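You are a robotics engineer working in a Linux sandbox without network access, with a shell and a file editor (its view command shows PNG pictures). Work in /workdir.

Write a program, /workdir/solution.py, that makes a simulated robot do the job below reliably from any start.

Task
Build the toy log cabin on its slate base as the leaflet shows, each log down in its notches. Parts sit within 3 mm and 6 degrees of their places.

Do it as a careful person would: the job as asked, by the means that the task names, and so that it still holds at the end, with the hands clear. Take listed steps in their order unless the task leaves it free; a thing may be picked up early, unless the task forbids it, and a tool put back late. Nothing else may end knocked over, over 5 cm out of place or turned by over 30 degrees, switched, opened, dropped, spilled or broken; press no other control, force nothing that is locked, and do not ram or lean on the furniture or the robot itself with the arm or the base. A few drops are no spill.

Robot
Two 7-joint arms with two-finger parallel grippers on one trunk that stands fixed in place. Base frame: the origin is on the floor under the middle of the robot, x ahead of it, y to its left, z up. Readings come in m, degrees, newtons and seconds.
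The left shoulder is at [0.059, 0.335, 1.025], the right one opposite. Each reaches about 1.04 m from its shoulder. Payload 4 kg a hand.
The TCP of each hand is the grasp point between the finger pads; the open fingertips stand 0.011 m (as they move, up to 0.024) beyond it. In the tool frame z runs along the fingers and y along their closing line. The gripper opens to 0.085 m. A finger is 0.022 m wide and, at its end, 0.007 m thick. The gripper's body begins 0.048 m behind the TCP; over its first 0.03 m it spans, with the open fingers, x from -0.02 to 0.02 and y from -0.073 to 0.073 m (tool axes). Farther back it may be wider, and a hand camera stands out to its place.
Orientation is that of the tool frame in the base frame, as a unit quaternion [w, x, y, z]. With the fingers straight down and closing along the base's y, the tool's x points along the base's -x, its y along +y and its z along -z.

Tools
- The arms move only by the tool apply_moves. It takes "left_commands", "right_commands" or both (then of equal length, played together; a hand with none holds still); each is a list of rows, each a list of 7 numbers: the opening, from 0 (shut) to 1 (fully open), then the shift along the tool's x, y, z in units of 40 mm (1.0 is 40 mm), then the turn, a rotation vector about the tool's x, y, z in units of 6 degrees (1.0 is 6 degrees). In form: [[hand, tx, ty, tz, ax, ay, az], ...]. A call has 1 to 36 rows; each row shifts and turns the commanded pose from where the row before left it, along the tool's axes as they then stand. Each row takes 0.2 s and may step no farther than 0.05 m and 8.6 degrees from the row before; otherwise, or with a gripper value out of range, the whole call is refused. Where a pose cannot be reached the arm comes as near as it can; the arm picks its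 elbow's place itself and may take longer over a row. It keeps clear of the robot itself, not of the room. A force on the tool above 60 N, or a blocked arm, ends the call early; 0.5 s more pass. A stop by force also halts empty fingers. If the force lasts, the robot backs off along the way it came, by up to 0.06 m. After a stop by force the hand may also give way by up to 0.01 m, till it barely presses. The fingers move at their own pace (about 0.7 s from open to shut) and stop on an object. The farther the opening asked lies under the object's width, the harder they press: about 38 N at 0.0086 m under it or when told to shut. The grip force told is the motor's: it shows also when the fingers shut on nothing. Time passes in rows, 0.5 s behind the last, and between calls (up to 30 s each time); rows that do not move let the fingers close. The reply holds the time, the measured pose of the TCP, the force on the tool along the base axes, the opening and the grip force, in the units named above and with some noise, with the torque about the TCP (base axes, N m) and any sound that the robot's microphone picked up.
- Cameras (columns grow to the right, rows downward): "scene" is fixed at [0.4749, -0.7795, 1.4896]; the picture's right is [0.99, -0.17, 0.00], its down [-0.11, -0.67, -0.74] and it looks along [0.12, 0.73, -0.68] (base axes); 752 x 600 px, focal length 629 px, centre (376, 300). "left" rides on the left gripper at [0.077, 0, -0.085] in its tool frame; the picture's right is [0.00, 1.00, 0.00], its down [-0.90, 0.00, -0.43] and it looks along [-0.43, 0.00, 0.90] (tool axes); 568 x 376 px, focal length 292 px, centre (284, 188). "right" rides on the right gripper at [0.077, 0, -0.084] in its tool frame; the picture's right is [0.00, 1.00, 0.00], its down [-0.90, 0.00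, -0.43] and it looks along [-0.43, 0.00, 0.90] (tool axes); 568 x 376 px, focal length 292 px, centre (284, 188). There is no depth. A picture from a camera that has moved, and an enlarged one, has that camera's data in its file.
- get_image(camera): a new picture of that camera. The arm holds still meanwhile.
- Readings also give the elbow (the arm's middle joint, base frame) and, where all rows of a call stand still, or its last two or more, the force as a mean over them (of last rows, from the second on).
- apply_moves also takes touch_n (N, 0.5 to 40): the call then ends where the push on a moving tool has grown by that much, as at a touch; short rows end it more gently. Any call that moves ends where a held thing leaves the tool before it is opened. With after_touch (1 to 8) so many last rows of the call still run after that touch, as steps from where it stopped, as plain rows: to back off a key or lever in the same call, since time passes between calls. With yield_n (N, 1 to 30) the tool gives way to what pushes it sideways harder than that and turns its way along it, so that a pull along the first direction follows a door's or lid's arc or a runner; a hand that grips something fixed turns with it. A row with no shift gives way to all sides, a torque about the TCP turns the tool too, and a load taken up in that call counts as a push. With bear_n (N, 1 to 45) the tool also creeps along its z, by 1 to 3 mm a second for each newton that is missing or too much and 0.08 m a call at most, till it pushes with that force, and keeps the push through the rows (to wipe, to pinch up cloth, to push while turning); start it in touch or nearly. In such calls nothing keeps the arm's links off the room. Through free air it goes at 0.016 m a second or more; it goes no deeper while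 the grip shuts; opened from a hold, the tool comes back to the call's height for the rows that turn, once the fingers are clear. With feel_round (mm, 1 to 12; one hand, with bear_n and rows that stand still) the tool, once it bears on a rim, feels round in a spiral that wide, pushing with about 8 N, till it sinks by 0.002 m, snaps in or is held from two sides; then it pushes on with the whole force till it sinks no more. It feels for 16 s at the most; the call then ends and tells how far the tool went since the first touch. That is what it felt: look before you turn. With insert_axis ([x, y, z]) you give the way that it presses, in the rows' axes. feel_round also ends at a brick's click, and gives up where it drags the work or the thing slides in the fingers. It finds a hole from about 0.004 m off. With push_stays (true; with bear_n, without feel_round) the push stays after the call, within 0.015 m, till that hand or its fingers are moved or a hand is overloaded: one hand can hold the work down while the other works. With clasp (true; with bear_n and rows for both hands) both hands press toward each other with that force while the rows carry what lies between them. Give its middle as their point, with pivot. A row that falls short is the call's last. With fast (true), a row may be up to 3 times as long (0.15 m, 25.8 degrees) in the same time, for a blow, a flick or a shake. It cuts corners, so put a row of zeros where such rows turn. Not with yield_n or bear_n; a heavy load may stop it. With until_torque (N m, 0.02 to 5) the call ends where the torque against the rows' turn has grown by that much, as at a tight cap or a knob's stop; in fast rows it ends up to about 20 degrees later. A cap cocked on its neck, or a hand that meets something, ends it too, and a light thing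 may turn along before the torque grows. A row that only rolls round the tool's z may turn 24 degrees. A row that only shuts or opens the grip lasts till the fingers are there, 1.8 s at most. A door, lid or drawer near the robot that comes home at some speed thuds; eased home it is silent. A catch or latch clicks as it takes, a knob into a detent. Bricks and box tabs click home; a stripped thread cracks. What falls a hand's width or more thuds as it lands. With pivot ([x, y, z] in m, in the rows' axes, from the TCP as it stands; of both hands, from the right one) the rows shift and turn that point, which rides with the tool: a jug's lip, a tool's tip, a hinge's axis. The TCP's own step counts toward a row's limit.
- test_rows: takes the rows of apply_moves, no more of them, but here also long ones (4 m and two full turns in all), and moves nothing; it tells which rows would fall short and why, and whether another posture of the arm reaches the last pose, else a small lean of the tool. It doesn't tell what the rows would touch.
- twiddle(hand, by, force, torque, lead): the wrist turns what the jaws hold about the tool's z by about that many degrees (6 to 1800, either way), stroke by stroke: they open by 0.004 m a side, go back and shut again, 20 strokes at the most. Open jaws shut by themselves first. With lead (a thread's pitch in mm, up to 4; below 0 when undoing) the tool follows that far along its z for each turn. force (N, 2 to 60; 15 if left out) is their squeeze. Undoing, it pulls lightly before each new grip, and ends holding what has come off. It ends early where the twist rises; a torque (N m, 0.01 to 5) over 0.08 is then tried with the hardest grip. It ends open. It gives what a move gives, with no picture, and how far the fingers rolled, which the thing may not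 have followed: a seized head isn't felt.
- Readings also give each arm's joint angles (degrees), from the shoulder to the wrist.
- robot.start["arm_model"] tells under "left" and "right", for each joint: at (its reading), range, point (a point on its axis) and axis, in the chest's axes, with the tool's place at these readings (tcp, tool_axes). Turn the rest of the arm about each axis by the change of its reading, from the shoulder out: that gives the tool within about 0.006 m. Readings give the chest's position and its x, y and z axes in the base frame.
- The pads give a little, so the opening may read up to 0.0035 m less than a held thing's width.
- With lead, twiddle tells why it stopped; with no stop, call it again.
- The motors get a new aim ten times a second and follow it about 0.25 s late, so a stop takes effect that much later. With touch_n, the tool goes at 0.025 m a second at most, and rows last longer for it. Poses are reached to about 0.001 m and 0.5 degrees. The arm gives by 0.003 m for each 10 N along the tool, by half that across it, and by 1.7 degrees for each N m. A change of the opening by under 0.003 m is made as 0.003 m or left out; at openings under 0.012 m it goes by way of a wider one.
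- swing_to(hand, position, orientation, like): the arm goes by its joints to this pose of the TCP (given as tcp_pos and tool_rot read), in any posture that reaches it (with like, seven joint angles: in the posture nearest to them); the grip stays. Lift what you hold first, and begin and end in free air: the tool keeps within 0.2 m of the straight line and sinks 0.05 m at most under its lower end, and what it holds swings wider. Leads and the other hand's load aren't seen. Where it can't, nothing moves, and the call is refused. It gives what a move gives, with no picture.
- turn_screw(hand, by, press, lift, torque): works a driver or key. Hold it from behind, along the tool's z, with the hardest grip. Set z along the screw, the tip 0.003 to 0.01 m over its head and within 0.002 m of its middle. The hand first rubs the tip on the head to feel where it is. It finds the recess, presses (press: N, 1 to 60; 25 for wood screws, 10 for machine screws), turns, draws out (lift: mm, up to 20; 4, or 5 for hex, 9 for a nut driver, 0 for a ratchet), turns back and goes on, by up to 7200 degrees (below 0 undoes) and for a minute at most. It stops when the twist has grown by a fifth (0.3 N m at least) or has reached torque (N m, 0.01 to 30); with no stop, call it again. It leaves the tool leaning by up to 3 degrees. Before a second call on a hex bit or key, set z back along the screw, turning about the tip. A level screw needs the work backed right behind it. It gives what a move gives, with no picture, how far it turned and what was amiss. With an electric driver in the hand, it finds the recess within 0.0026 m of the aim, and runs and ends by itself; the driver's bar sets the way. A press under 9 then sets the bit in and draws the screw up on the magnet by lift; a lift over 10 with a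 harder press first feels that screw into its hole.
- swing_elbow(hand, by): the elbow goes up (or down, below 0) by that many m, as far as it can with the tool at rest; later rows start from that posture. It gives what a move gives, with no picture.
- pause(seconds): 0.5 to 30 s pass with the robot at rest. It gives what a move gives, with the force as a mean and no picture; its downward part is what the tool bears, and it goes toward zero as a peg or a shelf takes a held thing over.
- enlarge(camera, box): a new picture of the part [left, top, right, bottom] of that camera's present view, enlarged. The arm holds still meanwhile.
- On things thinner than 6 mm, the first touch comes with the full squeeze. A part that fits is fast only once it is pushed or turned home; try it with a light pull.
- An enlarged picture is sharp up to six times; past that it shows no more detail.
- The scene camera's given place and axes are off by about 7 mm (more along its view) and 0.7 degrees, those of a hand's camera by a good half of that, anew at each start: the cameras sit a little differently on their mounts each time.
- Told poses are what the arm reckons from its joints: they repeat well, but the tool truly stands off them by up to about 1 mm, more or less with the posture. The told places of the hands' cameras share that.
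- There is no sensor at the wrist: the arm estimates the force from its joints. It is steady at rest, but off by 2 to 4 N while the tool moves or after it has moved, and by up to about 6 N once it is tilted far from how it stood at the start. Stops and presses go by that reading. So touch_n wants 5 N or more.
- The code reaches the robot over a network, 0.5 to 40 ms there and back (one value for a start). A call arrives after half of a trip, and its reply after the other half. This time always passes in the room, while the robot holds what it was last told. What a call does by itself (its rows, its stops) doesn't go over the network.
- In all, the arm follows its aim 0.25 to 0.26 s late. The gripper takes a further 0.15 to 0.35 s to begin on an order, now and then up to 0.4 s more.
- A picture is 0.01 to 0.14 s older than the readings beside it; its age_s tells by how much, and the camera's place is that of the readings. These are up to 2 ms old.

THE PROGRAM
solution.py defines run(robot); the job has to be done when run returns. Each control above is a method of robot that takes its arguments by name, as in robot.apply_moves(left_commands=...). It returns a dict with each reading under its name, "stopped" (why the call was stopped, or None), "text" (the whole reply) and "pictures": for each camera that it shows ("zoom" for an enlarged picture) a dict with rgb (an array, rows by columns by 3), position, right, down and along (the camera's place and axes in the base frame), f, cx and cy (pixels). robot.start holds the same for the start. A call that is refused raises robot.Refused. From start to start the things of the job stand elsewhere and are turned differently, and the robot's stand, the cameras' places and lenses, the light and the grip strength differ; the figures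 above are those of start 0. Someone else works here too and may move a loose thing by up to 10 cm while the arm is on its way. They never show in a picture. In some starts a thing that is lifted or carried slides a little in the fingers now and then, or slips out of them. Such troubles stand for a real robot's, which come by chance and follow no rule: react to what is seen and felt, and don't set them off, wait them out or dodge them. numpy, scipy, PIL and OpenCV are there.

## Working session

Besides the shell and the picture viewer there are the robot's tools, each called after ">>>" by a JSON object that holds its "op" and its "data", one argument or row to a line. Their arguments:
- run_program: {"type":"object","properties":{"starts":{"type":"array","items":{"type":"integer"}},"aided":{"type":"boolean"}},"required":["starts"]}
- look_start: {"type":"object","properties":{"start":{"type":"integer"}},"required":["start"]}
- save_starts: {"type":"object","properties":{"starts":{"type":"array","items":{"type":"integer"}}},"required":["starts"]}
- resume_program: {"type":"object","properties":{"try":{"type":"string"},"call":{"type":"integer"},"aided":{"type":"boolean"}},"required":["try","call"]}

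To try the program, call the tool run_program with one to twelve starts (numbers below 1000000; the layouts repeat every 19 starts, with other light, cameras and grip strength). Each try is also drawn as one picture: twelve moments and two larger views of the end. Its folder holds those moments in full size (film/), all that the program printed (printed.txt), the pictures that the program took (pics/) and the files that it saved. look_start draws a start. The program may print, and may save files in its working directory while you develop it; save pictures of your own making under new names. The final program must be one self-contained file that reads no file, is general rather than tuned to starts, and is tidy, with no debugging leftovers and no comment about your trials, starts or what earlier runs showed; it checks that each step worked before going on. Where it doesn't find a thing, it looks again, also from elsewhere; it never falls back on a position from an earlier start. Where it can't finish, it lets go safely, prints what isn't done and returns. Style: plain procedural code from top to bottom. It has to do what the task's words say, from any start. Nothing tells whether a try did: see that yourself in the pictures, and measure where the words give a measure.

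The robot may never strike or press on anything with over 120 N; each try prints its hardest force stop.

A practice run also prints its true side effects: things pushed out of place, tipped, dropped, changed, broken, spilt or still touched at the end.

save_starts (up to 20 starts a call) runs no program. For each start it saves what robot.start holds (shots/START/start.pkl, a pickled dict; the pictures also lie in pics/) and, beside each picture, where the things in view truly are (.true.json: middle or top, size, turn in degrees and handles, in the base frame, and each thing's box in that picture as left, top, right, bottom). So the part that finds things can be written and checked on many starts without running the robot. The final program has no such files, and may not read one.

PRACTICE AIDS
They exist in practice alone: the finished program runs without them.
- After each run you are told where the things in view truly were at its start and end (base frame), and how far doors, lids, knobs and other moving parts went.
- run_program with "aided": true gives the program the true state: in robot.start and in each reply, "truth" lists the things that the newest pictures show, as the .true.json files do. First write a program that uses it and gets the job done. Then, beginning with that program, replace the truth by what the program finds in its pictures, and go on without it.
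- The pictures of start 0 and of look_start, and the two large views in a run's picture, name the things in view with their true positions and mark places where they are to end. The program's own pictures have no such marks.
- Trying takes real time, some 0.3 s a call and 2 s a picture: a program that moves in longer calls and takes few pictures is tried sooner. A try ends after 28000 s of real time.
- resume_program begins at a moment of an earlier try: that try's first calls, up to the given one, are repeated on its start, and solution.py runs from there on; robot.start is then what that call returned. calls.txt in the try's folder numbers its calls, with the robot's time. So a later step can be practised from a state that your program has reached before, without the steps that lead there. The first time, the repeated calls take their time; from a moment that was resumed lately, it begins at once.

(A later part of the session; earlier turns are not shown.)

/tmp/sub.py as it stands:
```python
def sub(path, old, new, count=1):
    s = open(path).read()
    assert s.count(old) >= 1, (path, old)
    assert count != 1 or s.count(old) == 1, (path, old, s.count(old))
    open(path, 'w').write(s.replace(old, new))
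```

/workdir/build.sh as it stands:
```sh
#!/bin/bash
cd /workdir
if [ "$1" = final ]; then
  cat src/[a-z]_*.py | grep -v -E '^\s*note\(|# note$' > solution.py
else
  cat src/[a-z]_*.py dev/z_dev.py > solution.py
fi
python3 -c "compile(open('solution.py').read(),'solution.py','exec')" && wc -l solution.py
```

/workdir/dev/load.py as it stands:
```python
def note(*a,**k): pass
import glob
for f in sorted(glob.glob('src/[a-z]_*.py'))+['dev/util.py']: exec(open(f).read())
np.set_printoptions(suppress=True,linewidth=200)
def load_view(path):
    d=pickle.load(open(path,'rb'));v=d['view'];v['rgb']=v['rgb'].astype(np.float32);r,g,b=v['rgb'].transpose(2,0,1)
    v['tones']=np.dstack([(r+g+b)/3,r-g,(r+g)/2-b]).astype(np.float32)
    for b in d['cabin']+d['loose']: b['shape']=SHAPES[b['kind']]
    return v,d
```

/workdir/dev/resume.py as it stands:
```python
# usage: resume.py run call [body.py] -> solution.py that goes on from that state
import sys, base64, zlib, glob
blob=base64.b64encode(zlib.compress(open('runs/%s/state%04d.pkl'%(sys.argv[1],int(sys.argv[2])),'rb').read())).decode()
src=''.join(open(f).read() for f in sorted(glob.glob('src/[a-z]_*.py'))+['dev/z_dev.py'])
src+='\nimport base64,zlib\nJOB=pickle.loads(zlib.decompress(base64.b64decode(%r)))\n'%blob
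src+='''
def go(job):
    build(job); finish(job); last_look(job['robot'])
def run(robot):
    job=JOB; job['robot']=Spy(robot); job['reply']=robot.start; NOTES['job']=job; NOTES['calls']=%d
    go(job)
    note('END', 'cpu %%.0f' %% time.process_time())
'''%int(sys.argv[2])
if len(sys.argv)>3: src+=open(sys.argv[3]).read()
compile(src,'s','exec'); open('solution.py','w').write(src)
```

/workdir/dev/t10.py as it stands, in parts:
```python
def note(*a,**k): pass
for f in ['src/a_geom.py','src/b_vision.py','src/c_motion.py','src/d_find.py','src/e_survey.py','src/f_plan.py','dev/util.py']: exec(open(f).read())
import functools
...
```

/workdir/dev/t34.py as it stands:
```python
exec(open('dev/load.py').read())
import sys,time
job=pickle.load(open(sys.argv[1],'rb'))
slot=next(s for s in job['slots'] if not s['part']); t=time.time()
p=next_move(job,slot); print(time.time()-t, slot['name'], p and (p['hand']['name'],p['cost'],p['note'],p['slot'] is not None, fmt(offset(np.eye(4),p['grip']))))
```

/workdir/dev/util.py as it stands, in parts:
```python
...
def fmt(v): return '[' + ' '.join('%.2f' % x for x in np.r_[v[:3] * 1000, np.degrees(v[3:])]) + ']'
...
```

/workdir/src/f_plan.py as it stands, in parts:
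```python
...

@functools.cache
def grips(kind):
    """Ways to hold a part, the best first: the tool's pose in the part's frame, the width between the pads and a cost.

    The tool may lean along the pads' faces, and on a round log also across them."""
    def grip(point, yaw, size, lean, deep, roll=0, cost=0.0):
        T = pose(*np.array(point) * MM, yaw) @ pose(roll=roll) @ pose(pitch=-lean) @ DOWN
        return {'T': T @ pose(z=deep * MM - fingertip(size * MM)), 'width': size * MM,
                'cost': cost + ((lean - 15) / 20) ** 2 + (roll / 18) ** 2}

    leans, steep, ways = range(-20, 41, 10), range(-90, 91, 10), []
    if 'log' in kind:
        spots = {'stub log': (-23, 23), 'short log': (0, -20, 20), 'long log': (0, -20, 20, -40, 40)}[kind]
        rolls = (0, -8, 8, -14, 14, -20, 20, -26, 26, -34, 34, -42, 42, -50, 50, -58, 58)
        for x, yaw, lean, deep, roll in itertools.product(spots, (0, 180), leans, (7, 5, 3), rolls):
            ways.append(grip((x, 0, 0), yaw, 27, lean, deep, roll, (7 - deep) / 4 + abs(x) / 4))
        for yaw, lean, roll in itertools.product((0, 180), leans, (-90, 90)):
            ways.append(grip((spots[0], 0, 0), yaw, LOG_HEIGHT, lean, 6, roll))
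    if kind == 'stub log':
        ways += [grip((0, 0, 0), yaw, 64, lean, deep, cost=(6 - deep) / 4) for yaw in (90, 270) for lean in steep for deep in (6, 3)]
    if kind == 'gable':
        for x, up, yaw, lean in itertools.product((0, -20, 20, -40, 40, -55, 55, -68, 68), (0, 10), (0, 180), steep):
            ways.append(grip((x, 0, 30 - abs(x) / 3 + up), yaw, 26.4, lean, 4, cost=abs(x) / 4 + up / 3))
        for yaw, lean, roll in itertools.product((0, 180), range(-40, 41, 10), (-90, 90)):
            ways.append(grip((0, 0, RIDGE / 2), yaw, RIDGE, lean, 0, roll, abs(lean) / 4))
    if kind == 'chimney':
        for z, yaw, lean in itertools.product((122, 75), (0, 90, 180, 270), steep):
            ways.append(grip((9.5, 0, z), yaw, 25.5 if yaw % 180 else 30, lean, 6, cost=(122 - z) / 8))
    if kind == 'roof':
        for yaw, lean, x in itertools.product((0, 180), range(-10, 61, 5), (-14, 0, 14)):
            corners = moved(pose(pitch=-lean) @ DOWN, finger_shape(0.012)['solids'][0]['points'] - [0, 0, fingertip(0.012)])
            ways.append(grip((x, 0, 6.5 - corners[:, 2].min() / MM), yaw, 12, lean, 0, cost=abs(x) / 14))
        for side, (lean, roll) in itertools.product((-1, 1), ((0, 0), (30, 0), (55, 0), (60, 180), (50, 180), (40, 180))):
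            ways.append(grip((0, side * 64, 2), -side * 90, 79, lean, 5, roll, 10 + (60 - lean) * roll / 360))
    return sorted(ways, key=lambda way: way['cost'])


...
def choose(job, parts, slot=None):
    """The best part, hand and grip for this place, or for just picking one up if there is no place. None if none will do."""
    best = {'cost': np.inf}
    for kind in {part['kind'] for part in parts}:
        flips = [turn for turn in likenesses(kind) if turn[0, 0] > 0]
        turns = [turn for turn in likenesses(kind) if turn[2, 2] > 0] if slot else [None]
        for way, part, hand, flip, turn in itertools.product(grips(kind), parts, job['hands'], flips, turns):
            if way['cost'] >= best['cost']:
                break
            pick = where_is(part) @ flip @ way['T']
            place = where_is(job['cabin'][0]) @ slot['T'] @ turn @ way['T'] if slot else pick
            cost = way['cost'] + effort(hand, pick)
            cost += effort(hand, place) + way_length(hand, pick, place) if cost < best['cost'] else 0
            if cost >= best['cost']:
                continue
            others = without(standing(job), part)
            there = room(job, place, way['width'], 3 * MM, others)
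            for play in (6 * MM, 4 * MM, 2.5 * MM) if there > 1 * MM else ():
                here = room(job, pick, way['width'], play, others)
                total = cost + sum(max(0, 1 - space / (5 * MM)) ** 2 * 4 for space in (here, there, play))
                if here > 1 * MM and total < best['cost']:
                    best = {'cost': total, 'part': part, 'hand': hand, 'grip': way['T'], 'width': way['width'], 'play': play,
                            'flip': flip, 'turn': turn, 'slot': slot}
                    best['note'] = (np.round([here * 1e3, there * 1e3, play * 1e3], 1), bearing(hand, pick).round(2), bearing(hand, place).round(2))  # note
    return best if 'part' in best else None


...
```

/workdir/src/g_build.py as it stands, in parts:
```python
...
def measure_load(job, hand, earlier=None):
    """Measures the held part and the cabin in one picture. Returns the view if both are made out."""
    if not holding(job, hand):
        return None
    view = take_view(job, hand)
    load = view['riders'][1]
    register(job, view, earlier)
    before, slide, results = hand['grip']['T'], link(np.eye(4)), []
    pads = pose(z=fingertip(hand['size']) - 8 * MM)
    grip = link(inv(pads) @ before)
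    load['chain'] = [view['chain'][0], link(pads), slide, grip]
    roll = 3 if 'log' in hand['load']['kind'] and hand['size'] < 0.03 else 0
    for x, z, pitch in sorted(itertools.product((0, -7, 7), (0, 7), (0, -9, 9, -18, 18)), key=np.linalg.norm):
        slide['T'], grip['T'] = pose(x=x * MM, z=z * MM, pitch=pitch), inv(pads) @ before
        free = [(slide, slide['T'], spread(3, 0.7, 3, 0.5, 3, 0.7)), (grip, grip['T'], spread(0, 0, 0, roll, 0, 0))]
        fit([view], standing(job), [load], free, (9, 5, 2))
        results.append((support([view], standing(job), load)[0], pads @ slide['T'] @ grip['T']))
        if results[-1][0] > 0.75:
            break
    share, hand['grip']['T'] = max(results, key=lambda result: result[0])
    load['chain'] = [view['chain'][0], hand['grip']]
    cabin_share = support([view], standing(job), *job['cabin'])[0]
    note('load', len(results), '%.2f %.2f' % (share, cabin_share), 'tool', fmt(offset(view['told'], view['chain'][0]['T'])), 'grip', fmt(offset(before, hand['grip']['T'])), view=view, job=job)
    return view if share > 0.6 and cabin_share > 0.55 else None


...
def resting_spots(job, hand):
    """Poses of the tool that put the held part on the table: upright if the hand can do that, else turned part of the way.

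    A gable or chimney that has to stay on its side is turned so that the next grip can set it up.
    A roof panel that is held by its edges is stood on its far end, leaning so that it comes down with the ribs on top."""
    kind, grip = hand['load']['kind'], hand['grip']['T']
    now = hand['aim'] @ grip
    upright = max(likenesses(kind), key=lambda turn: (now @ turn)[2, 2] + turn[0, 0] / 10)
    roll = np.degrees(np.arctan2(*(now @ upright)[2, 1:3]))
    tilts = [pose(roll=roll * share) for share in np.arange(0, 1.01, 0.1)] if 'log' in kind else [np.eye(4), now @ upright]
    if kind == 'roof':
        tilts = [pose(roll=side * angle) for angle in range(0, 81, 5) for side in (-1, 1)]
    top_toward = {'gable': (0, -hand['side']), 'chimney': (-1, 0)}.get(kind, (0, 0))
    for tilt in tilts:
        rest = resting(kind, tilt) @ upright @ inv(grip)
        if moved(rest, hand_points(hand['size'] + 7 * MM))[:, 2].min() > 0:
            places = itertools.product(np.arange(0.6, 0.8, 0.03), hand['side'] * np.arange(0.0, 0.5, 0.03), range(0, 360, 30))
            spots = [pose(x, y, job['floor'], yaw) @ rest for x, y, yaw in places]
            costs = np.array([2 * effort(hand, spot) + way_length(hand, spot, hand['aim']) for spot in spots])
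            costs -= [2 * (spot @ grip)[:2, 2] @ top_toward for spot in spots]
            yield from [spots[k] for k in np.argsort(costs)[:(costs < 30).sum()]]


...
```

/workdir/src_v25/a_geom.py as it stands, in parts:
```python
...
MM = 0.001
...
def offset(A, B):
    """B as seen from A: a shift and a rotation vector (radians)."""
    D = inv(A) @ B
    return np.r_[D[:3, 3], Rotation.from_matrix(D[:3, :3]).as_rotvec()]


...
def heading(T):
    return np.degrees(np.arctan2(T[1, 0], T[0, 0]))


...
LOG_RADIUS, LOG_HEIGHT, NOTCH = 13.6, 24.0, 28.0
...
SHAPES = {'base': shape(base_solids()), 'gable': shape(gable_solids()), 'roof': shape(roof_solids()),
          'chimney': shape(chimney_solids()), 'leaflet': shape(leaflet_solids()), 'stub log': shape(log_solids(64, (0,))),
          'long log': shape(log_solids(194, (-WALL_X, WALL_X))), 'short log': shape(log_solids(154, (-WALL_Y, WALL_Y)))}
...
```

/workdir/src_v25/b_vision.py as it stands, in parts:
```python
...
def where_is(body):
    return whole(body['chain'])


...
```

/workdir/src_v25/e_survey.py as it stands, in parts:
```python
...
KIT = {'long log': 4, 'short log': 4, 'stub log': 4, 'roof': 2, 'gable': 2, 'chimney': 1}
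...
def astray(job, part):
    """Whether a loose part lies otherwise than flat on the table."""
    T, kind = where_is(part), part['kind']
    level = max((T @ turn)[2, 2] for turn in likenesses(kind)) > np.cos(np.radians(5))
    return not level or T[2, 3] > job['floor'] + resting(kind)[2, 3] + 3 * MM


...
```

```bash
cd /workdir; dev/brief.sh $(cd runs; ls -d 036_*) 2>&1 | cut -c1-190 | head -150
```

```text
== 036_start0
202 PLAN upper back long log left
     211 pre 0.18 tool [-0.1 -0.2 -0.4 -0.0 0.1 0.0] part [-0.6 -3.6 0.0 0.0 0.0 -0.4] #21
     262 survey {} 0.74
468 PLAN left gable right 4.8 [4.1
     486 LOST test gable 7 12 [ 0.72  0.06  0.89 39.33 -4.48 -6.51]
     487 LOST 0.0389
     537 survey {'gable': 1} 0.7399
     565 STRAY gable [ 0.86  0.85  0.85  0.36  0.33  0.85 -0.64] 0.83 [742.1 -68.6 760.5 11.7 -1.8 175.0] #55
660 PLAN back roof right 8.8 [6.
     674 LOST test roof 7 17 [  0.77  -0.15   0.89  40.98  -7.28 -10.12]
     675 LOST 0.0235
     725 survey {'roof': 1} 0.7402
     755 STRAY roof [ 0.87  0.87  0.86  0.87  0.87  0.86 -0.78] 0.92 [795.1 -184.2 749.5 5.2 -0.6 -12.2] #71
792 PLAN front roof right 1.8 [6.
     812 LOST test roof 16 17 [  0.59   0.08   0.95  42.16  -7.96 -10.89]
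     812 LOST 0.0241
     863 survey {'roof': 1} 0.7403
     897 STRAY roof [ 0.83  0.83  0.82  0.82  0.83  0.82 -0.65] 0.85 [523.4 97.3 757.0 178.1 -25.7 -0.4] #77
897 PLAN front roof left 115.1 [6.
     920 ASIDE roof [598.4 236.4 816.0 -58.5 15.6 -27.0]
     971 survey {} 0.7403
    1039 END cpu 160
== 036_start11
212 PLAN upper back long log left
     228 stopped stopped in row 5 (left hand): the held thing left the tool; the commanded pose is now the measured one
     228 LOST 0.0
     279 survey {} 0.739
     429 PLAN top back long log
     491 survey {} 0.7392
     491 PLAN top back long log
     564 survey {} 0.7393
     564 PLAN top back long log
     593 END cpu 113
== 036_start13
63 PLAN lower back long log left
      98 stopped stopped in row 5 (left hand): the held thing left the tool; the commanded pose is now the measured one
      98 LOST 0.0
     147 survey {} 0.7405
147 PLAN lower back long log left
     181 load 30 0.62 0.91 tool [0.4 0.7 -0.4 -0.1 -0.1 -0.0] grip [-6.0 0.4 -1.1 0.1 -1.7 1.1] #3
     193 AGAIN
     195 load 30 0.64 0.91 tool [0.2 0.7 -0.4 -0.1 -0.1 -0.0] grip [-0.5 -0.2 1.1 -0.7 3.4 -0.0] #4
     208 AGAIN
     210 load 30 0.65 0.93 tool [0.5 1.0 -0.2 -0.1 -0.1 -0.0] grip [-1.2 -0.0 0.3 -1.3 4.9 0.4] #5
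     237 AGAIN
     246 ASIDE long log [692.3 480.1 752.1 0.1 -0.2 -90.1]
     301 survey {} 0.7404
390 PLAN lower left short log left
     407 stopped stopped in row 5 (left hand): the held thing left the tool; the commanded pose is now the measured one
     407 LOST 0.0
     457 STRAY rolled short log 0.83 [-0.1 0.1 -0.1 45.8 -0.1 -0.1]
     457 survey {} 0.7405
728 PLAN left gable right 3.1 [6.
     748 LOST test gable 9 12 [ 0.7   0.13  0.89 29.73 -1.88 -4.29]
     749 LOST 0.0388
     802 survey {'gable': 1} 0.7403
     835 STRAY gable [ 0.8   0.8   0.8  -0.62  0.29  0.31 -0.67] 0.73 [702.9 95.8 822.4 0.5 0.1 -14.5] #58
889 PLAN stone chimney right 1.7 [6.
     902 LOST test chimney 6 16 [ 0.65 -0.24  0.91  7.94  3.6  25.43]
     903 LOST 0.038
     952 survey {'chimney': 1} 0.7402
     992 STRAY chimney [0.9  0.9  0.9  0.9  0.9  0.9  0.27] 0.93 [631.2 -312.8 761.9 38.1 71.1 -46.7] #68
992 PLAN stone chimney right 7.6 [6.
    1010 ASIDE chimney [597.9 -295.5 760.4 57.7 62.0 -71.8]
    1065 survey {} 0.7402
1065 PLAN stone chimney right 3.1 [6.
    1094 ASIDE chimney [600.6 -419.7 740.3 0.2 -0.1 -89.6]
    1150 survey {} 0.7402
1150 PLAN stone chimney right 1.3 [6.
    1170 LOST test chimney 2 16 [ 0.61 -0.4   0.91  0.01 20.02 90.08]
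    1171 LOST 0.0422
    1222 survey {} 0.7403
1222 PLAN stone chimney right 1.3 [6.
    1246 load 30 0.75 0.86 tool [0.1 0.4 0.4 0.0 0.0 -0.1] grip [0.1 -0.1 -1.9 0.2 0.4 0.0] #73
1289 PLAN front roof right 1.9 [6.
    1302 stopped stopped in row 6 (right hand): the held thing left the tool; the commanded pose is now the measured one
    1302 LOST 0.0
    1351 survey {} 0.7404
    1421 END cpu 221
== 036_start15
485 PLAN back roof right 8.1 [6.
     501 LOST test roof 14 16 [ 0.72  0.02  0.96 26.91  1.09  1.52]
     502 LOST 0.0236
     552 survey {'roof': 1} 0.7403
     583 STRAY roof [ 0.93  0.93  0.34  0.93  0.46  0.93 -0.78] 0.97 [712.7 -10.6 861.0 -8.7 -44.3 10.7] #66
583 PLAN back roof right 0.1 [6.
     603 ASIDE roof [599.8 1.5 740.7 0.1 -0.1 0.2]
     657 survey {} 0.7403
657 PLAN back roof left 7.7 [6.
     685 LOST test roof 7 11 [ 0.71  0.02  0.97 28.22  0.88  1.7 ]
     686 LOST 0.0236
     735 survey {'roof': 1} 0.7403
     764 STRAY roof [ 0.85  0.85  0.85  0.85  0.85  0.85 -0.78] 0.85 [599.4 22.9 756.6 -179.9 -2.3 -0.9] #69
764 PLAN back roof right 118.2 [4.2
     790 ASIDE roof [627.1 -145.3 822.7 68.7 18.3 26.0]
     842 survey {} 0.7403
842 PLAN back roof left 5.9 [6.
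     868 SOUND ['heard: thud, thud']
     872 LOST test roof 9 12 [ 0.72  0.02  0.97 26.63  1.25  2.21]
     873 LOST 0.024
     923 survey {'roof': 1} 0.7403
     952 STRAY roof [-0.61 -0.64 -0.78 -0.7  -0.74  0.2  -0.75] 0.19 [759.5 19.5 831.7 53.6 80.8 136.3] #72
     971 STRAY roof [-0.67 -0.73 -0.62 -0.59 -0.67  0.26 -0.76] 0.23 [769.3 8.7 891.2 -4.3 68.4 -9.6] #73
    1024 survey {'roof': 1} 0.7403
    1052 STRAY roof [-0.67 -0.77  0.28 -0.76 -0.76  0.23 -0.78] 0.19 [750.6 40.9 831.5 -73.0 26.7 -36.1] #74
    1071 STRAY roof [-0.65 -0.7  -0.76 -0.73 -0.75 -0.74 -0.81] 0.30 [793.2 36.5 828.0 46.8 55.5 75.0] #75
    1124 survey {'roof': 1} 0.7402
    1154 STRAY roof [ 0.32 -0.03  0.35 -0.03  0.39 -0.77 -0.81] 0.27 [676.6 -339.6 823.8 -53.3 -66.6 64.9] #76
    1177 STRAY roof [-0.91  0.21 -0.74 -0.72 -0.78 -0.76  0.18] 0.22 [761.8 48.0 830.5 82.8 -19.3 -30.6] #77
    1184 END cpu 218
== 036_start17
156 PLAN lower left short log left
     173 stopped stopped in row 4 (left hand): the held thing left the tool; the commanded pose is now the measured one
     173 LOST 0.0
     225 survey {} 0.7407
604 PLAN back roof right 5.7 [6.
     618 SOUND ['heard: thud']
     622 LOST test roof 6 15 [ 0.82 -0.13  0.94 40.17 -7.55 -5.23]
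     623 LOST 0.0241
     673 survey {'roof': 1} 0.7409
     701 STRAY roof [ 0.92  0.92  0.92  0.91  0.92  0.91 -0.81] 0.94 [834.0 -146.3 751.2 5.4 1.2 -9.6] #72
701 PLAN back roof right 5.7 [6.
     717 LOST test roof 11 18 [ 0.74 -0.05  0.97 34.    0.19  0.34]
     718 LOST 0.0241
     769 survey {'roof': 1} 0.7409
     797 STRAY roof [ 0.81  0.81  0.81  0.81  0.81  0.81 -0.81] 0.84 [852.3 -108.2 760.9 -44.6 -169.1 -1.8] #74
797 PLAN back roof right 115.1 [6.
     821 ASIDE roof [600.3 -265.2 815.8 0.1 -90.0 155.6]
     876 survey {} 0.7407
876 PLAN back roof left 8.1 [6.
     907 LOST test roof 10 13 [ 0.69  0.04  0.97 16.32  3.6  12.16]
     908 LOST 0.0241
     957 survey {'roof': 1} 0.7409
     990 STRAY roof [ 0.78  0.79  0.79  0.79  0.78  0.78 -0.82] 0.85 [528.3 -56.3 756.7 43.0 -174.7 -0.0] #77
990 PLAN back roof right 115.1 [6.
    1016 ASIDE roof [598.9 -145.9 812.4 -20.8 76.3 -132.8]
    1071 survey {} 0.7407
    1188 END cpu 177
== 036_start2
400 PLAN left gable right 2.9 [6.
     418 LOST test gable 9 13 [ 0.71  0.11  0.9  29.97 -3.04 -5.66]
     419 LOST 0.0391
     470 survey {'gable': 1} 0.7398
     502 STRAY gable [ 0.89  0.89  0.29  0.33  0.89  0.28 -0.63] 0.92 [740.6 59.5 840.9 -89.1 8.1 -8.3] #55
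502 PLAN left gable left 27.6 [6.
     522 ASIDE gable [674.1 283.4 755.1 -44.8 98.6 -97.8]
     579 survey {} 0.74
579 PLAN left gable left 26.6 [6.
     608 ASIDE gable [712.1 88.6 830.0 -2.8 -45.6 168.4]
```

View /workdir/runs/036_start11/film.png

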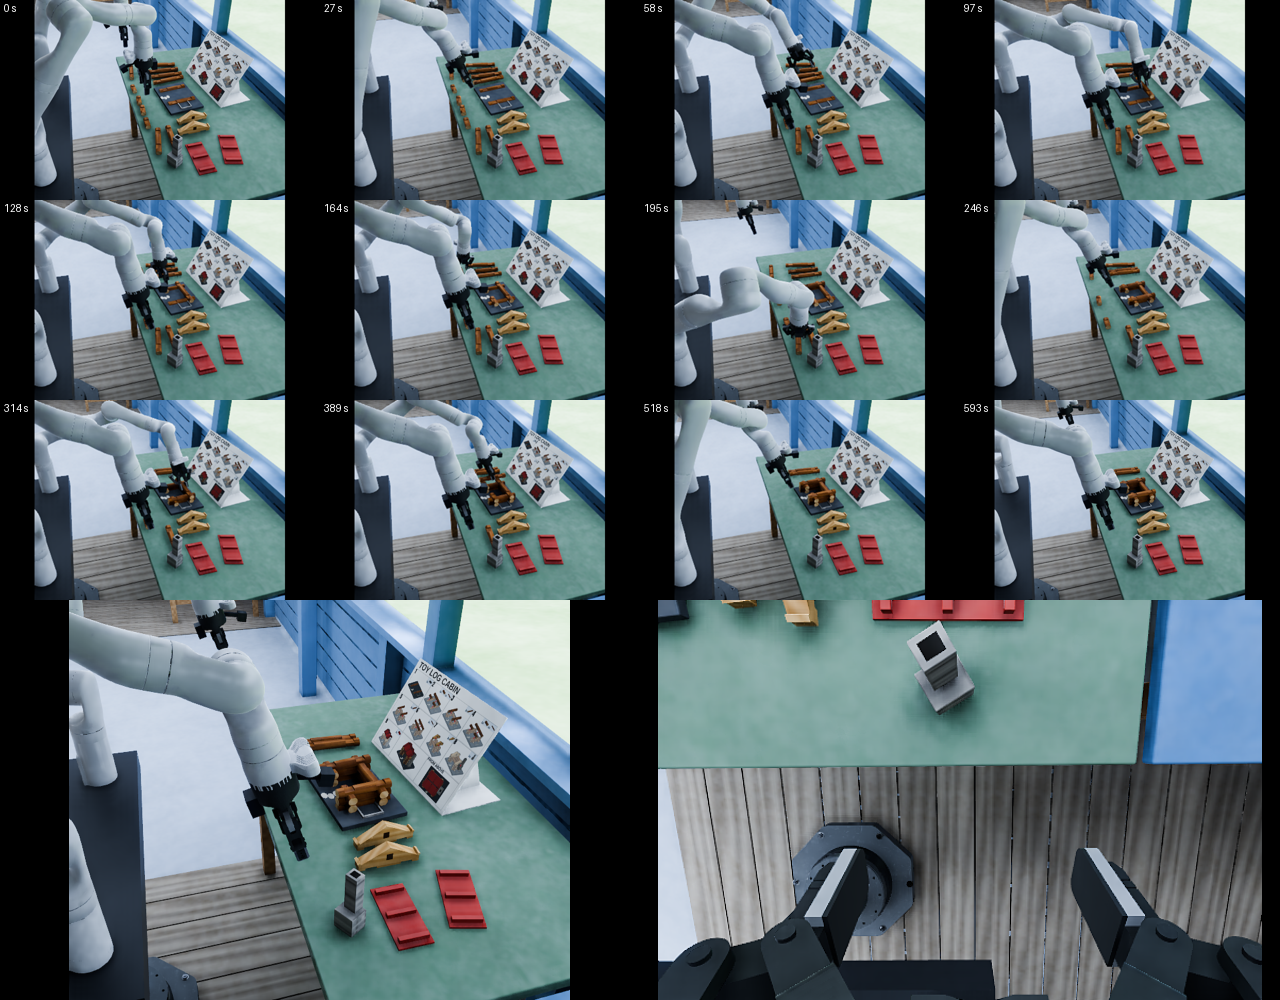

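```bash
cd /workdir; ls runs/036_start11/state* | tail -4; grep -v '~' runs/036_start11/notes.txt | sed -n '/ 212 PLAN/,/ 300 /p' | cut -c1-200 | head -20; cat > dev/t49.py <<'E'
exec(open('dev/load.py').read())
import sys
for f in sys.argv[1:]:
    job=pickle.load(open(f,'rb')); print(f)
    for part in job['loose']:
        if part['kind']=='long log': print('  ',part['kind'], fmt(offset(np.eye(4),where_is(part))), round(heading(where_is(part)),1), astray(job,part))
print([fmt(offset(np.eye(4),where_is(b))) for b in job['cabin'][:1]+job['leaflet']])
E
python3 dev/t49.py $(ls runs/036_start11/state* | sed -n '1p;6,7p;$p'); ls runs/036_start11/v*.jpg | tail -2
```

```text
runs/036_start11/state0199.pkl
runs/036_start11/state0216.pkl
runs/036_start11/state0242.pkl
runs/036_start11/state0268.pkl
 212 PLAN upper back long log left 2.4 [5.1 6.  6. ] [ 0.75  0.28  0.77 20.29  7.05 -3.19] [  0.79   0.07   0.81   9.52 -19.25 -86.02]  
 221 pre 0.98 tool [0.4 -1.1 -0.5 -0.2 -0.0 -0.1] part [0.1 -0.1 0.2 -0.0 0.0 -0.1] #21
 227 grip 0.0267 [1.0, -0.8, 0.9] [0.2 0.7 0.2 0.1 -0.1 -0.2] 
 228 stopped stopped in row 5 (left hand): the held thing left the tool; the commanded pose is now the measured one 
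 228 LOST 0.0 
 279 survey {} 0.739 
 279 PLAN upper back long log left 2.9 [4. 6. 6.] [  0.75   0.42   0.77  21.14   3.78 -12.2 ] [  0.79   0.07   0.81   9.53 -19.25 -86.  ]  
 298 pre 0.97 tool [-0.2 -1.1 -0.2 -0.1 -0.0 -0.0] part [0.1 0.0 0.0 -0.0 -0.0 -0.0] #22
 304 grip 0.0267 [-0.7, -0.5, 1.5] [0.0 0.4 0.9 -0.1 -0.2 0.0] 
 308 load 1 0.87 0.96 tool [-0.5 0.6 -0.6 0.1 -0.0 -0.0] grip [0.2 0.1 0.6 3.5 0.7 -0.3] #23
 310 ready [-0.2 -0.  10.3] [3.6, 70.5, -39.2, 40.4, 25.7, 58.2, 62.7] 
 311 touch [ 0.1 -0.   1.2] [-0.4, -0.3, 1.5] 
 312 held [-0.1 -0.0 1.2 0.2 0.4 -0.1] [-0.8, 0.0, 1.4] 
 312 seated 0.87 [-0.5 -0.7 0.4 -0.1 0.1 0.1] [-0.8, 0.0, 1.4] #24
 314 centre 0.86 [-0.1 0.1 0.4 -0.1 0.1 0.1] [-0.6, -0.3, 0.4] #25
 318 seat upper back long log [-0.0 -0.2 0.3 0.1 -0.0 0.1] worst 0.18 
 318 confirm 0.83 #26
 318 PLAN upper left stub log left 0.7 [6.  4.9 6. ] [ 0.53  0.06  0.76  9.92 -1.28 -7.33] [0.69 0.12 0.8  9.96 0.94 5.42]  
 323 pre 0.96 tool [0.1 -0.3 0.4 -0.1 -0.0 -0.1] part [-0.0 0.1 -0.2 -0.0 0.0 0.1] #27
 329 grip 0.064 [-0.1, -0.6, 1.3] [-0.5 0.9 -0.3 -0.4 -0.4 -0.1] 
runs/036_start11/state0027.pkl
   long log [753.13 347.06 750.90 0.00 0.00 176.44] 176.4 False
   long log [751.48 228.28 751.35 0.00 -0.00 6.01] 6.0 False
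   long log [756.18 283.79 751.47 0.00 -0.00 -1.77] -1.8 False
   long log [755.27 423.50 750.68 -0.00 -0.00 169.19] 169.2 False
runs/036_start11/state0103.pkl
   long log [753.13 347.06 750.90 0.00 0.00 176.44] 176.4 False
   long log [756.18 283.79 751.47 0.00 -0.00 -1.77] -1.8 False
   long log [755.27 423.50 750.68 -0.00 -0.00 169.19] 169.2 False
runs/036_start11/state0136.pkl
   long log [755.31 423.40 750.79 -0.00 -0.00 169.21] 169.2 False
   long log [755.78 320.04 751.14 -0.00 -0.00 176.66] 176.7 False
   long log [753.06 347.43 750.95 -0.00 0.00 176.53] 176.5 False
runs/036_start11/state0268.pkl
   long log [755.85 319.88 751.40 -0.00 -0.00 176.68] 176.7 False
   long log [753.22 347.29 750.94 -0.00 0.00 176.53] 176.5 False
['[746.30 55.60 755.29 -0.00 0.00 -84.56]', '[922.62 106.91 739.12 0.00 0.00 6.00]']
runs/036_start11/v042.jpg
runs/036_start11/v043.jpg
```

```bash
cd /workdir; python3 - <<'E'
exec(open('dev/sub.py').read())
sub('src/f_plan.py', """@functools.cache
def grips(kind):
    \"\"\"Ways to hold a part, the best first: the tool's pose in the part's frame, the width between the pads and a cost.

    The tool may lean along the pads' faces, and on a round log also across them.\"\"\"
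""", """MAKESHIFT = 50


@functools.cache
def grips(kind):
    \"\"\"Ways to hold a part, the best first: the tool's pose in the part's frame, the width between the pads and a cost.

    The tool may lean along the pads' faces, and on a round log also across them. Makeshift grips only serve to lay a
    part aside: a crowded log is taken between its notch and its end, and an upset roof panel by its edges.\"\"\"
""")
sub('src/f_plan.py', """            ways.append(grip((spots[0], 0, 0), yaw, LOG_HEIGHT, lean, 6, roll))
""", """            ways.append(grip((spots[0], 0, 0), yaw, LOG_HEIGHT, lean, 6, roll))
        for end, yaw, lean in itertools.product((-1, 1), (90, 270), (0, 10, -10)):
            x = end * (SHAPES[kind]['points'][:, 0].max() / MM - 9)
            ways.append(grip((x, 0, 6.5 + abs(lean) / 9), yaw, 18, lean, 0, cost=MAKESHIFT + abs(lean) / 5))
""")
sub('src/f_plan.py', "79, lean, 5, roll, 10 + (60 - lean) * roll / 360))", "79, lean, 5, roll, MAKESHIFT + (60 - lean) * roll / 360))")
sub('src/f_plan.py', "            if way['cost'] >= best['cost']:\n", "            if way['cost'] >= min(best['cost'], MAKESHIFT if slot else np.inf):\n")
E
./build.sh; python3 dev/t34.py runs/036_start11/state0268.pkl; python3 - <<'E'
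exec(open('/workdir/dev/load.py').read())
for k in KIT: print(k, max(w['cost'] for w in grips(k) if w['cost']<50), sum(w['cost']>=50 for w in grips(k)))
E
grep -v '~' runs/036_start13/notes.txt | sed -n '3,42p' | cut -c1-180
```

```text
1696 solution.py
11.091001749038696 top back long log ('left', np.float64(50.5625), (array([5.6, 5.6, 6. ]), array([  0.67,   0.32,   0.78,   0.  ,   0.  , -93.32]), array([  0.67,   0.32,   0.78,   0.  ,   0.  , -93.32])), False, '[88.00 0.00 30.70 127.28 127.28 0.00]')
long log 28.0625 12
short log 28.0625 12
stub log 28.3125 12
roof 6.0625 12
gable 47.89583333333333 0
chimney 33.4375 0
   0 mounts [-1.0 0.8 -4.8 -0.1 0.4 0.3] [-0.3 -4.4 0.8 0.2 -0.3 0.3] 
  63 PLAN lower back long log left 2.5 [6. 5. 6.] [ 0.77  0.22  0.77 10.37  7.48 -3.18] [  0.74   0.06   0.79   7.28 -10.51 -94.28]  
  90 pre 0.91 tool [-0.4 -0.2 0.1 -0.0 -0.0 0.0] part [0.1 -0.1 -0.4 0.0 0.0 -0.0] #1
  96 grip 0.027 [2.7, -1.7, 0.0] [-0.5 0.3 -0.4 0.1 0.3 -0.2] 
  98 stopped stopped in row 5 (left hand): the held thing left the tool; the commanded pose is now the measured one 
  98 LOST 0.0 
 147 survey {} 0.7405 
 147 PLAN lower back long log left 2.5 [6. 5. 6.] [ 0.77  0.22  0.77 10.22  7.68 -2.06] [  0.74   0.06   0.79   7.28 -10.51 -94.27]  
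 171 pre 0.94 tool [-0.2 -0.5 0.1 -0.0 -0.0 -0.0] part [0.0 0.1 -0.2 -0.0 -0.0 -0.1] #2
 176 grip 0.027 [0.5, 1.0, 0.5] [0.8 0.0 -0.5 0.2 -0.2 0.1] 
 181 load 30 0.62 0.91 tool [0.4 0.7 -0.4 -0.1 -0.1 -0.0] grip [-6.0 0.4 -1.1 0.1 -1.7 1.1] #3
 184 ready [-0.1 -0.3  9.8] [7.8, 70.6, -40.8, 41.4, 35.4, 66.0, 62.7] 
 185 touch [0.4 0.4 2.1] [-0.2, 0.8, 3.8] 
 188 press [0.4 0.6 2.1] [-2.8, 1.6, 10.7] 
 190 press [0.5 0.9 2.1] [-4.5, 2.3, 14.2] 
 192 press [0.7 0.8 2.1] [-6.1, 3.1, 18.0] 
 193 press [0.9 1.2 2. ] [-5.9, 3.2, 21.0] 
 193 AGAIN 
 195 load 30 0.64 0.91 tool [0.2 0.7 -0.4 -0.1 -0.1 -0.0] grip [-0.5 -0.2 1.1 -0.7 3.4 -0.0] #4
 198 ready [-0.2 -0.5  9.7] [5.3, 69.8, -41.5, 45.2, 33.7, 62.0, 63.3] 
 199 touch [ 0.3 -0.2  4. ] [0.3, -0.6, -1.1] 
 203 press [0.3 0.4 2.9] [0.2, 0.3, 4.5] 
 204 press [0.3 0.6 2.9] [-0.4, 0.5, 8.1] 
 206 press [0.4 0.8 2.9] [-2.7, 1.6, 12.7] 
 208 press [0.6 1.  2.9] [-4.4, 2.3, 16.4] 
 208 AGAIN 
 210 load 30 0.65 0.93 tool [0.5 1.0 -0.2 -0.1 -0.1 -0.0] grip [-1.2 -0.0 0.3 -1.3 4.9 0.4] #5
 213 ready [0.2 0.1 9.9] [1.6, 69.4, -43.7, 49.7, 31.6, 56.5, 65.9] 
 214 touch [0.6 0.3 5.9] [-0.4, 2.7, 0.3] 
 216 slide [0.2 0.6 5.8] [0.1, 1.4, 3.8] 
 218 slide [-0.2  0.1  6. ] [2.1, 0.7, 3.1] 
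 219 slide [-0.  -2.4  5.8] [3.1, 1.3, 2.7] 
 220 slide [ 0.1 -2.   5.8] [0.8, 1.9, 2.8] 
 222 slide [ 0.2 -0.5  5.9] [-0.1, 1.1, 3.3] 
 223 slide [0.2 1.3 6. ] [0.1, 1.2, 3.4] 
 224 slide [0.2 1.5 6. ] [-2.3, 1.8, 3.7] 
 226 slide [0.2 1.5 6. ] [1.5, -0.1, 2.3] 
 227 slide [-1.5  0.   5.1] [1.6, 0.7, 2.2] 
 228 slide [-1.6 -0.2  5.2] [1.9, 0.3, 2.1] 
 229 slide [-1.6  0.1  4.8] [0.8, 1.1, 2.7] 
```

View /workdir/runs/036_start15/film.png

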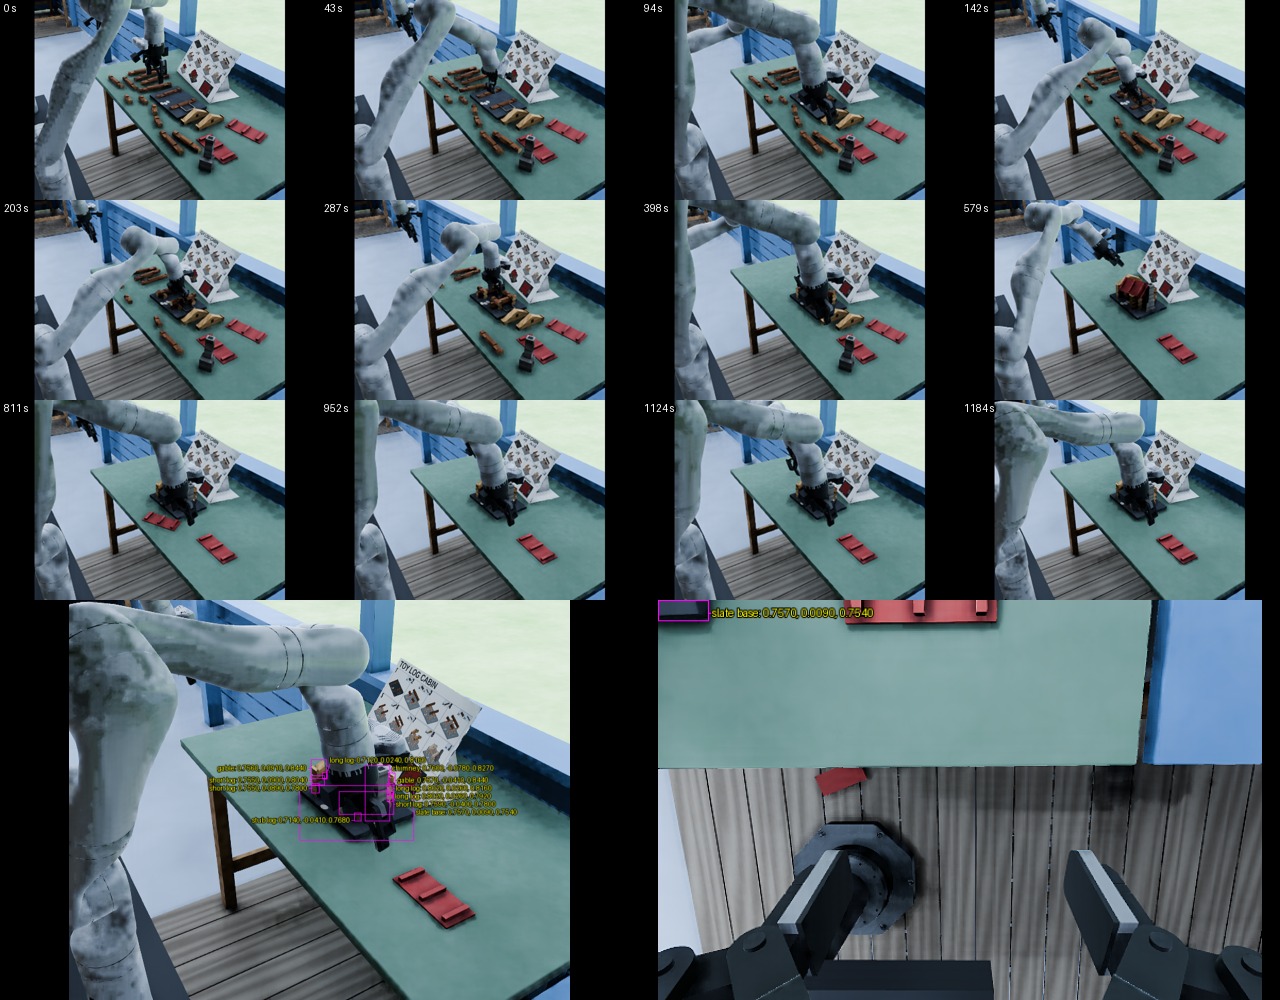

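View /workdir/runs/036_start13/v003.jpg

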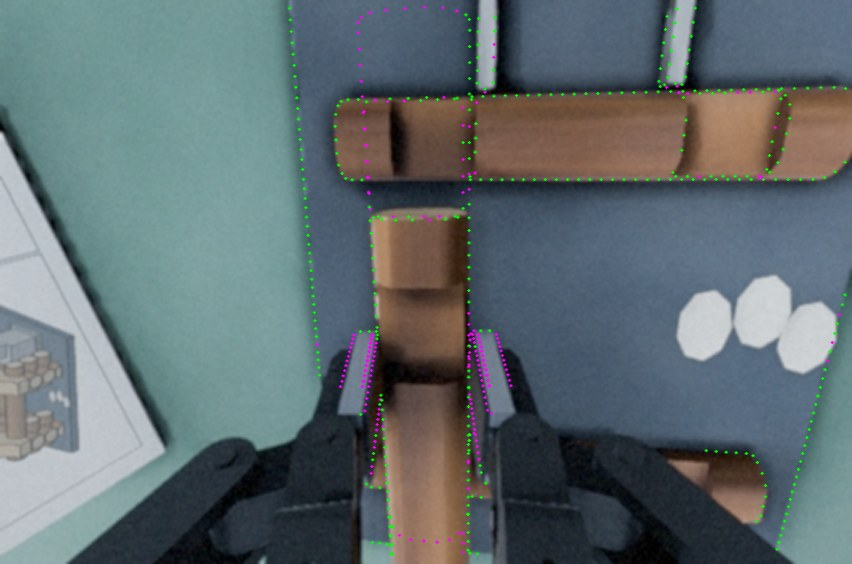

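```bash
cd /workdir; cat dev/z_dev.py; cat dev/load.py; grep -h " load " runs/0[23]*/notes.txt | awk '$3>1' | cut -c1-140 | sort -k4 -n | head -50
```

```text
import pickle, time
from PIL import Image
np.set_printoptions(suppress=True, linewidth=200)
NOTES = {'n': 0, 'file': None, 'job': None, 'truth': None, 'calls': 0}
def fmt(v): return '[' + ' '.join('%.1f' % x for x in np.r_[v[:3] * 1000, np.degrees(v[3:])]) + ']'
def pack(view): return {k: (np.round(v).astype(np.uint8) if k == 'rgb' else v) for k, v in view.items() if k not in ('tones', 'colours')}
def sketch(view, bodies, k=1.5):
    im = cv2.resize((255 * (view['rgb'] / 255) ** 0.7).astype(np.uint8), None, fx=k, fy=k, interpolation=cv2.INTER_CUBIC)
    m = scan(outline(view, bodies, bodies + view['riders']), 3)
    for a, o in zip(m['at'], (m['peak'] * (np.abs(m['peak_at']) < 1.2)).max(1, initial=0) > 0.3):
        cv2.circle(im, tuple(int(v) for v in ((a + 0.5) * k - 0.5) * 16), 14, (0, 255, 0) if o else (255, 0, 255), -1, cv2.LINE_AA, 4)
    return im
def note(tag, *values, view=None, views=None, job=None, quiet=False, extra_body=None):
    NOTES['job'] = job or NOTES['job']
    if NOTES['file'] is None: NOTES['file'] = open('notes.txt', 'w')
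    t = NOTES['job']['reply']['t'] if NOTES['job'] else 0
    if tag in ('STATE', 'STRAY') and time.process_time() > 500: raise TimeoutError
    extra = ''
    strip = lambda b: {k: v for k, v in b.items() if k != 'shape'}
    if tag == 'STATE':
        extra = 'call %d' % NOTES['calls']; quiet = True
        pickle.dump({k: v for k, v in job.items() if k not in ('robot', 'reply')}, open('state%04d.pkl' % NOTES['calls'], 'wb'))
    if view is not None or views is not None:
        NOTES['n'] += 1; extra = '#%d' % NOTES['n']
        bodies = standing(job) + ([extra_body] if extra_body else [])
        im = sketch(view, bodies) if views is None else np.vstack([np.hstack([sketch(v, bodies, 1.3) for v in row]) for row in (views[-4:-2], views[-2:])])
        Image.fromarray(im).save('v%03d.jpg' % NOTES['n'], quality=88)
        pickle.dump(dict(view=view and pack(view), views=views and [pack(v) for v in views], floor=job['floor'], cabin=[strip(b) for b in job['cabin']], loose=[strip(b) for b in job['loose']], leaflet=[strip(b) for b in job['leaflet']], truth=NOTES['truth']), open('v%03d.pkl' % NOTES['n'], 'wb'))
    print('%4.0f' % t, ('~' if quiet else '') + tag, *values, extra, file=NOTES['file'], flush=True)
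_run = run
class Spy:
    def __init__(self, robot): self._r = robot
    def __getattr__(self, k):
        v = getattr(self._r, k)
        if k in ('start', 'Refused'): return v
        def call(*a, **kw):
            NOTES['calls'] += 1
            r = v(*a, **kw)
            for h in ('left', 'right'):
                j = r.get(h + '_joint angles')
                if j and h + '_commands' in kw and (abs(j[4]) > 75 or abs(j[6]) > 160): note('wrist', h, j, quiet=True)
            if r.get('truth') and r.get('pictures'): NOTES['truth'] = r['truth']
            if 'sound' in r['text'] or 'hear' in r['text']: note('SOUND', [l for l in r['text'].split('\n') if 'sound' in l or 'hear' in l])
            return r
        return call
def last_look(robot):
    job = NOTES['job']
    if not job or not job['cabin'] or not NOTES['truth']: return
    base = where_is(job['cabin'][0]); pic = robot.get_image(camera='scene')['pictures']['scene']
    truth = list(NOTES['truth'])
    sl = [t for t in truth if t['name'] == 'slate base']
    view = make_view(pic, [link(camera_pose(pic))])
    for slot in job['slots'][-2:]:
        u, v = pixels(view, moved(inv(camera_pose(pic)), (base @ slot['T'])[:3, 3]))
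        robot.enlarge(camera='scene', box=[int(u - 5), int(v - 14), int(u + 5), int(v - 4)])
        truth += NOTES['truth']
    if sl: base = shifted(base, sl[0]['centre'] - moved(base, np.array([0.015, 0, -0.002])))
    out = []
    for slot in job['slots']:
        goal = base @ slot['T']; pts = SHAPES[slot['kind']]['points']; mid = moved(goal, (pts.min(0) + pts.max(0)) / 2)
        c = [t for t in truth if t['name'].startswith(slot['kind']) and np.linalg.norm(t['centre'] - mid) < 0.012]
        p = slot['part']
        note('final', slot['name'], 'seen', p and fmt(offset(slot['T'], p['chain'][1]['T'] @ inv(p['place']) @ slot['T'])), 'true', c and ((np.array(c[0]['centre']) - mid) @ goal[:3, :3] * 1e3).round(1), c and (c[0]['yaw'], c[0]['tilt']), quiet=True)
def run(robot):
    spy = Spy(robot)
    try: _run(spy)
    except TimeoutError: note('AMISS', 'dev abort')
    last_look(spy)
    note('END', 'cpu %.0f' % time.process_time())
def note(*a,**k): pass
import glob
for f in sorted(glob.glob('src/[a-z]_*.py'))+['dev/util.py']: exec(open(f).read())
np.set_printoptions(suppress=True,linewidth=200)
def load_view(path):
    d=pickle.load(open(path,'rb'));v=d['view'];v['rgb']=v['rgb'].astype(np.float32);r,g,b=v['rgb'].transpose(2,0,1)
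    v['tones']=np.dstack([(r+g+b)/3,r-g,(r+g)/2-b]).astype(np.float32)
    for b in d['cabin']+d['loose']: b['shape']=SHAPES[b['kind']]
    return v,d
 353 load 30 0.60 0.91 tool [0.5 0.3 0.3 -0.0 -0.0 -0.0] grip [-0.4 1.8 10.4 -1.5 -0.0 -0.2] #17
 181 load 30 0.62 0.91 tool [0.4 0.7 -0.4 -0.1 -0.1 -0.0] grip [-6.0 0.4 -1.1 0.1 -1.7 1.1] #3
 195 load 30 0.64 0.91 tool [0.2 0.7 -0.4 -0.1 -0.1 -0.0] grip [-0.5 -0.2 1.1 -0.7 3.4 -0.0] #4
 210 load 30 0.65 0.93 tool [0.5 1.0 -0.2 -0.1 -0.1 -0.0] grip [-1.2 -0.0 0.3 -1.3 4.9 0.4] #5
 547 load 30 0.74 0.83 tool [-1.1 0.1 -1.4 -0.1 -0.1 -0.1] grip [-0.3 0.0 0.1 0.0 0.0 -0.0] #70
 548 load 30 0.74 0.89 tool [-0.0 0.7 0.2 0.2 -0.0 0.0] grip [-0.5 2.2 10.8 0.8 -0.0 0.3] #17
 310 load 30 0.75 0.94 tool [-0.0 0.2 -0.0 -0.0 -0.1 0.0] grip [0.2 -0.1 -0.8 -2.0 -0.6 -0.2] #35
 411 load 30 0.75 0.92 tool [0.2 -0.3 -0.3 -0.0 -0.1 -0.0] grip [-0.1 -0.1 0.1 -1.3 -0.5 -0.0] #37
1246 load 30 0.75 0.86 tool [0.1 0.4 0.4 0.0 0.0 -0.1] grip [0.1 -0.1 -1.9 0.2 0.4 0.0] #73
 314 load 6 0.76 0.93 tool [0.3 -0.6 0.8 0.1 -0.1 0.0] grip [-0.3 0.0 -0.9 -0.5 -0.1 -0.2] #36
 467 load 2 0.93 0.89 tool [-0.6 0.0 0.1 -0.0 -0.0 -0.1] grip [-0.1 0.6 -6.8 0.4 0.1 -0.1] #63
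```

```bash
cd /workdir; python3 - <<'E'
exec(open('dev/sub.py').read())
sub('src/g_build.py', "share > 0.6 and cabin_share", "share > 0.67 and cabin_share")
sub('src/g_build.py', "'chimney': (-1, 0)}", "'chimney': (-1, 0), 'roof': (-1, 0)}")
E
python3 dev/resume.py 036_start11 268
```

```text
(no output)
```

>>> {"op": "resume_program", "data": {
  "try": "036_start11",
  "call": 268,
  "aided": true
}}

```text
start 11: the program ran to its end; ended at 998 s after 218 calls; force stops 0; side effects: none; picture: runs/037_start11/film.png
truly, at the start (base frame, m): slate base middle [0.748, 0.04, 0.754], turned -85.0 degrees; long log middle [0.756, 0.422, 0.752], turned -11.0 degrees; stub log middle [0.527, 0.185, 0.752], turned -88.0 degrees; stub log middle [0.532, 0.063, 0.752], turned -97.0 degrees; short log middle [0.551, 0.377, 0.752], turned -99.0 degrees; short log middle [0.612, 0.332, 0.752], turned -92.0 degrees; long log middle [0.754, 0.346, 0.752], turned -4.0 degrees; stub log middle [0.533, -0.026, 0.752], turned -95.0 degrees; stub log middle [0.53, -0.132, 0.752], turned -93.0 degrees; short log middle [0.551, -0.264, 0.752], turned -104.0 degrees; short log middle [0.616, -0.262, 0.752], turned -93.0 degrees; long log middle [0.757, 0.283, 0.752], turned -2.0 degrees; long log middle [0.752, 0.227, 0.752], turned 6.0 degrees; gable middle [0.755, -0.158, 0.768], turned 5.0 degrees; gable middle [0.735, -0.235, 0.768], turned 0.0 degrees; chimney middle [0.585, -0.399, 0.811], turned 30.0 degrees
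truly, at the end (base frame, m): slate base middle [0.748, 0.04, 0.754], turned -85.0 degrees; long log middle [0.792, 0.059, 0.792], turned -85.0 degrees; short log middle [0.74, 0.119, 0.804], turned -174.0 degrees; short log middle [0.741, 0.119, 0.78], turned -175.0 degrees; long log middle [0.702, 0.05, 0.816], turned -85.0 degrees; stub log middle [0.708, -0.014, 0.768], turned -85.0 degrees; stub log middle [0.708, -0.014, 0.792], turned -85.0 degrees; short log middle [0.753, -0.01, 0.78], turned -175.0 degrees; short log middle [0.753, -0.01, 0.804], turned 5.0 degrees; long log middle [0.791, 0.06, 0.816], turned -85.0 degrees; long log middle [0.791, 0.059, 0.768], turned -84.0 degrees; gable middle [0.74, 0.119, 0.844], turned 6.0 degrees; gable middle [0.753, -0.01, 0.844], turned 6.0 degrees; chimney middle [0.757, -0.048, 0.827], turned -85.0 degrees; roof panel middle [0.786, 0.058, 0.861], turned -84.0 degrees; roof panel middle [0.707, 0.052, 0.86], turned -84.0 degrees
```

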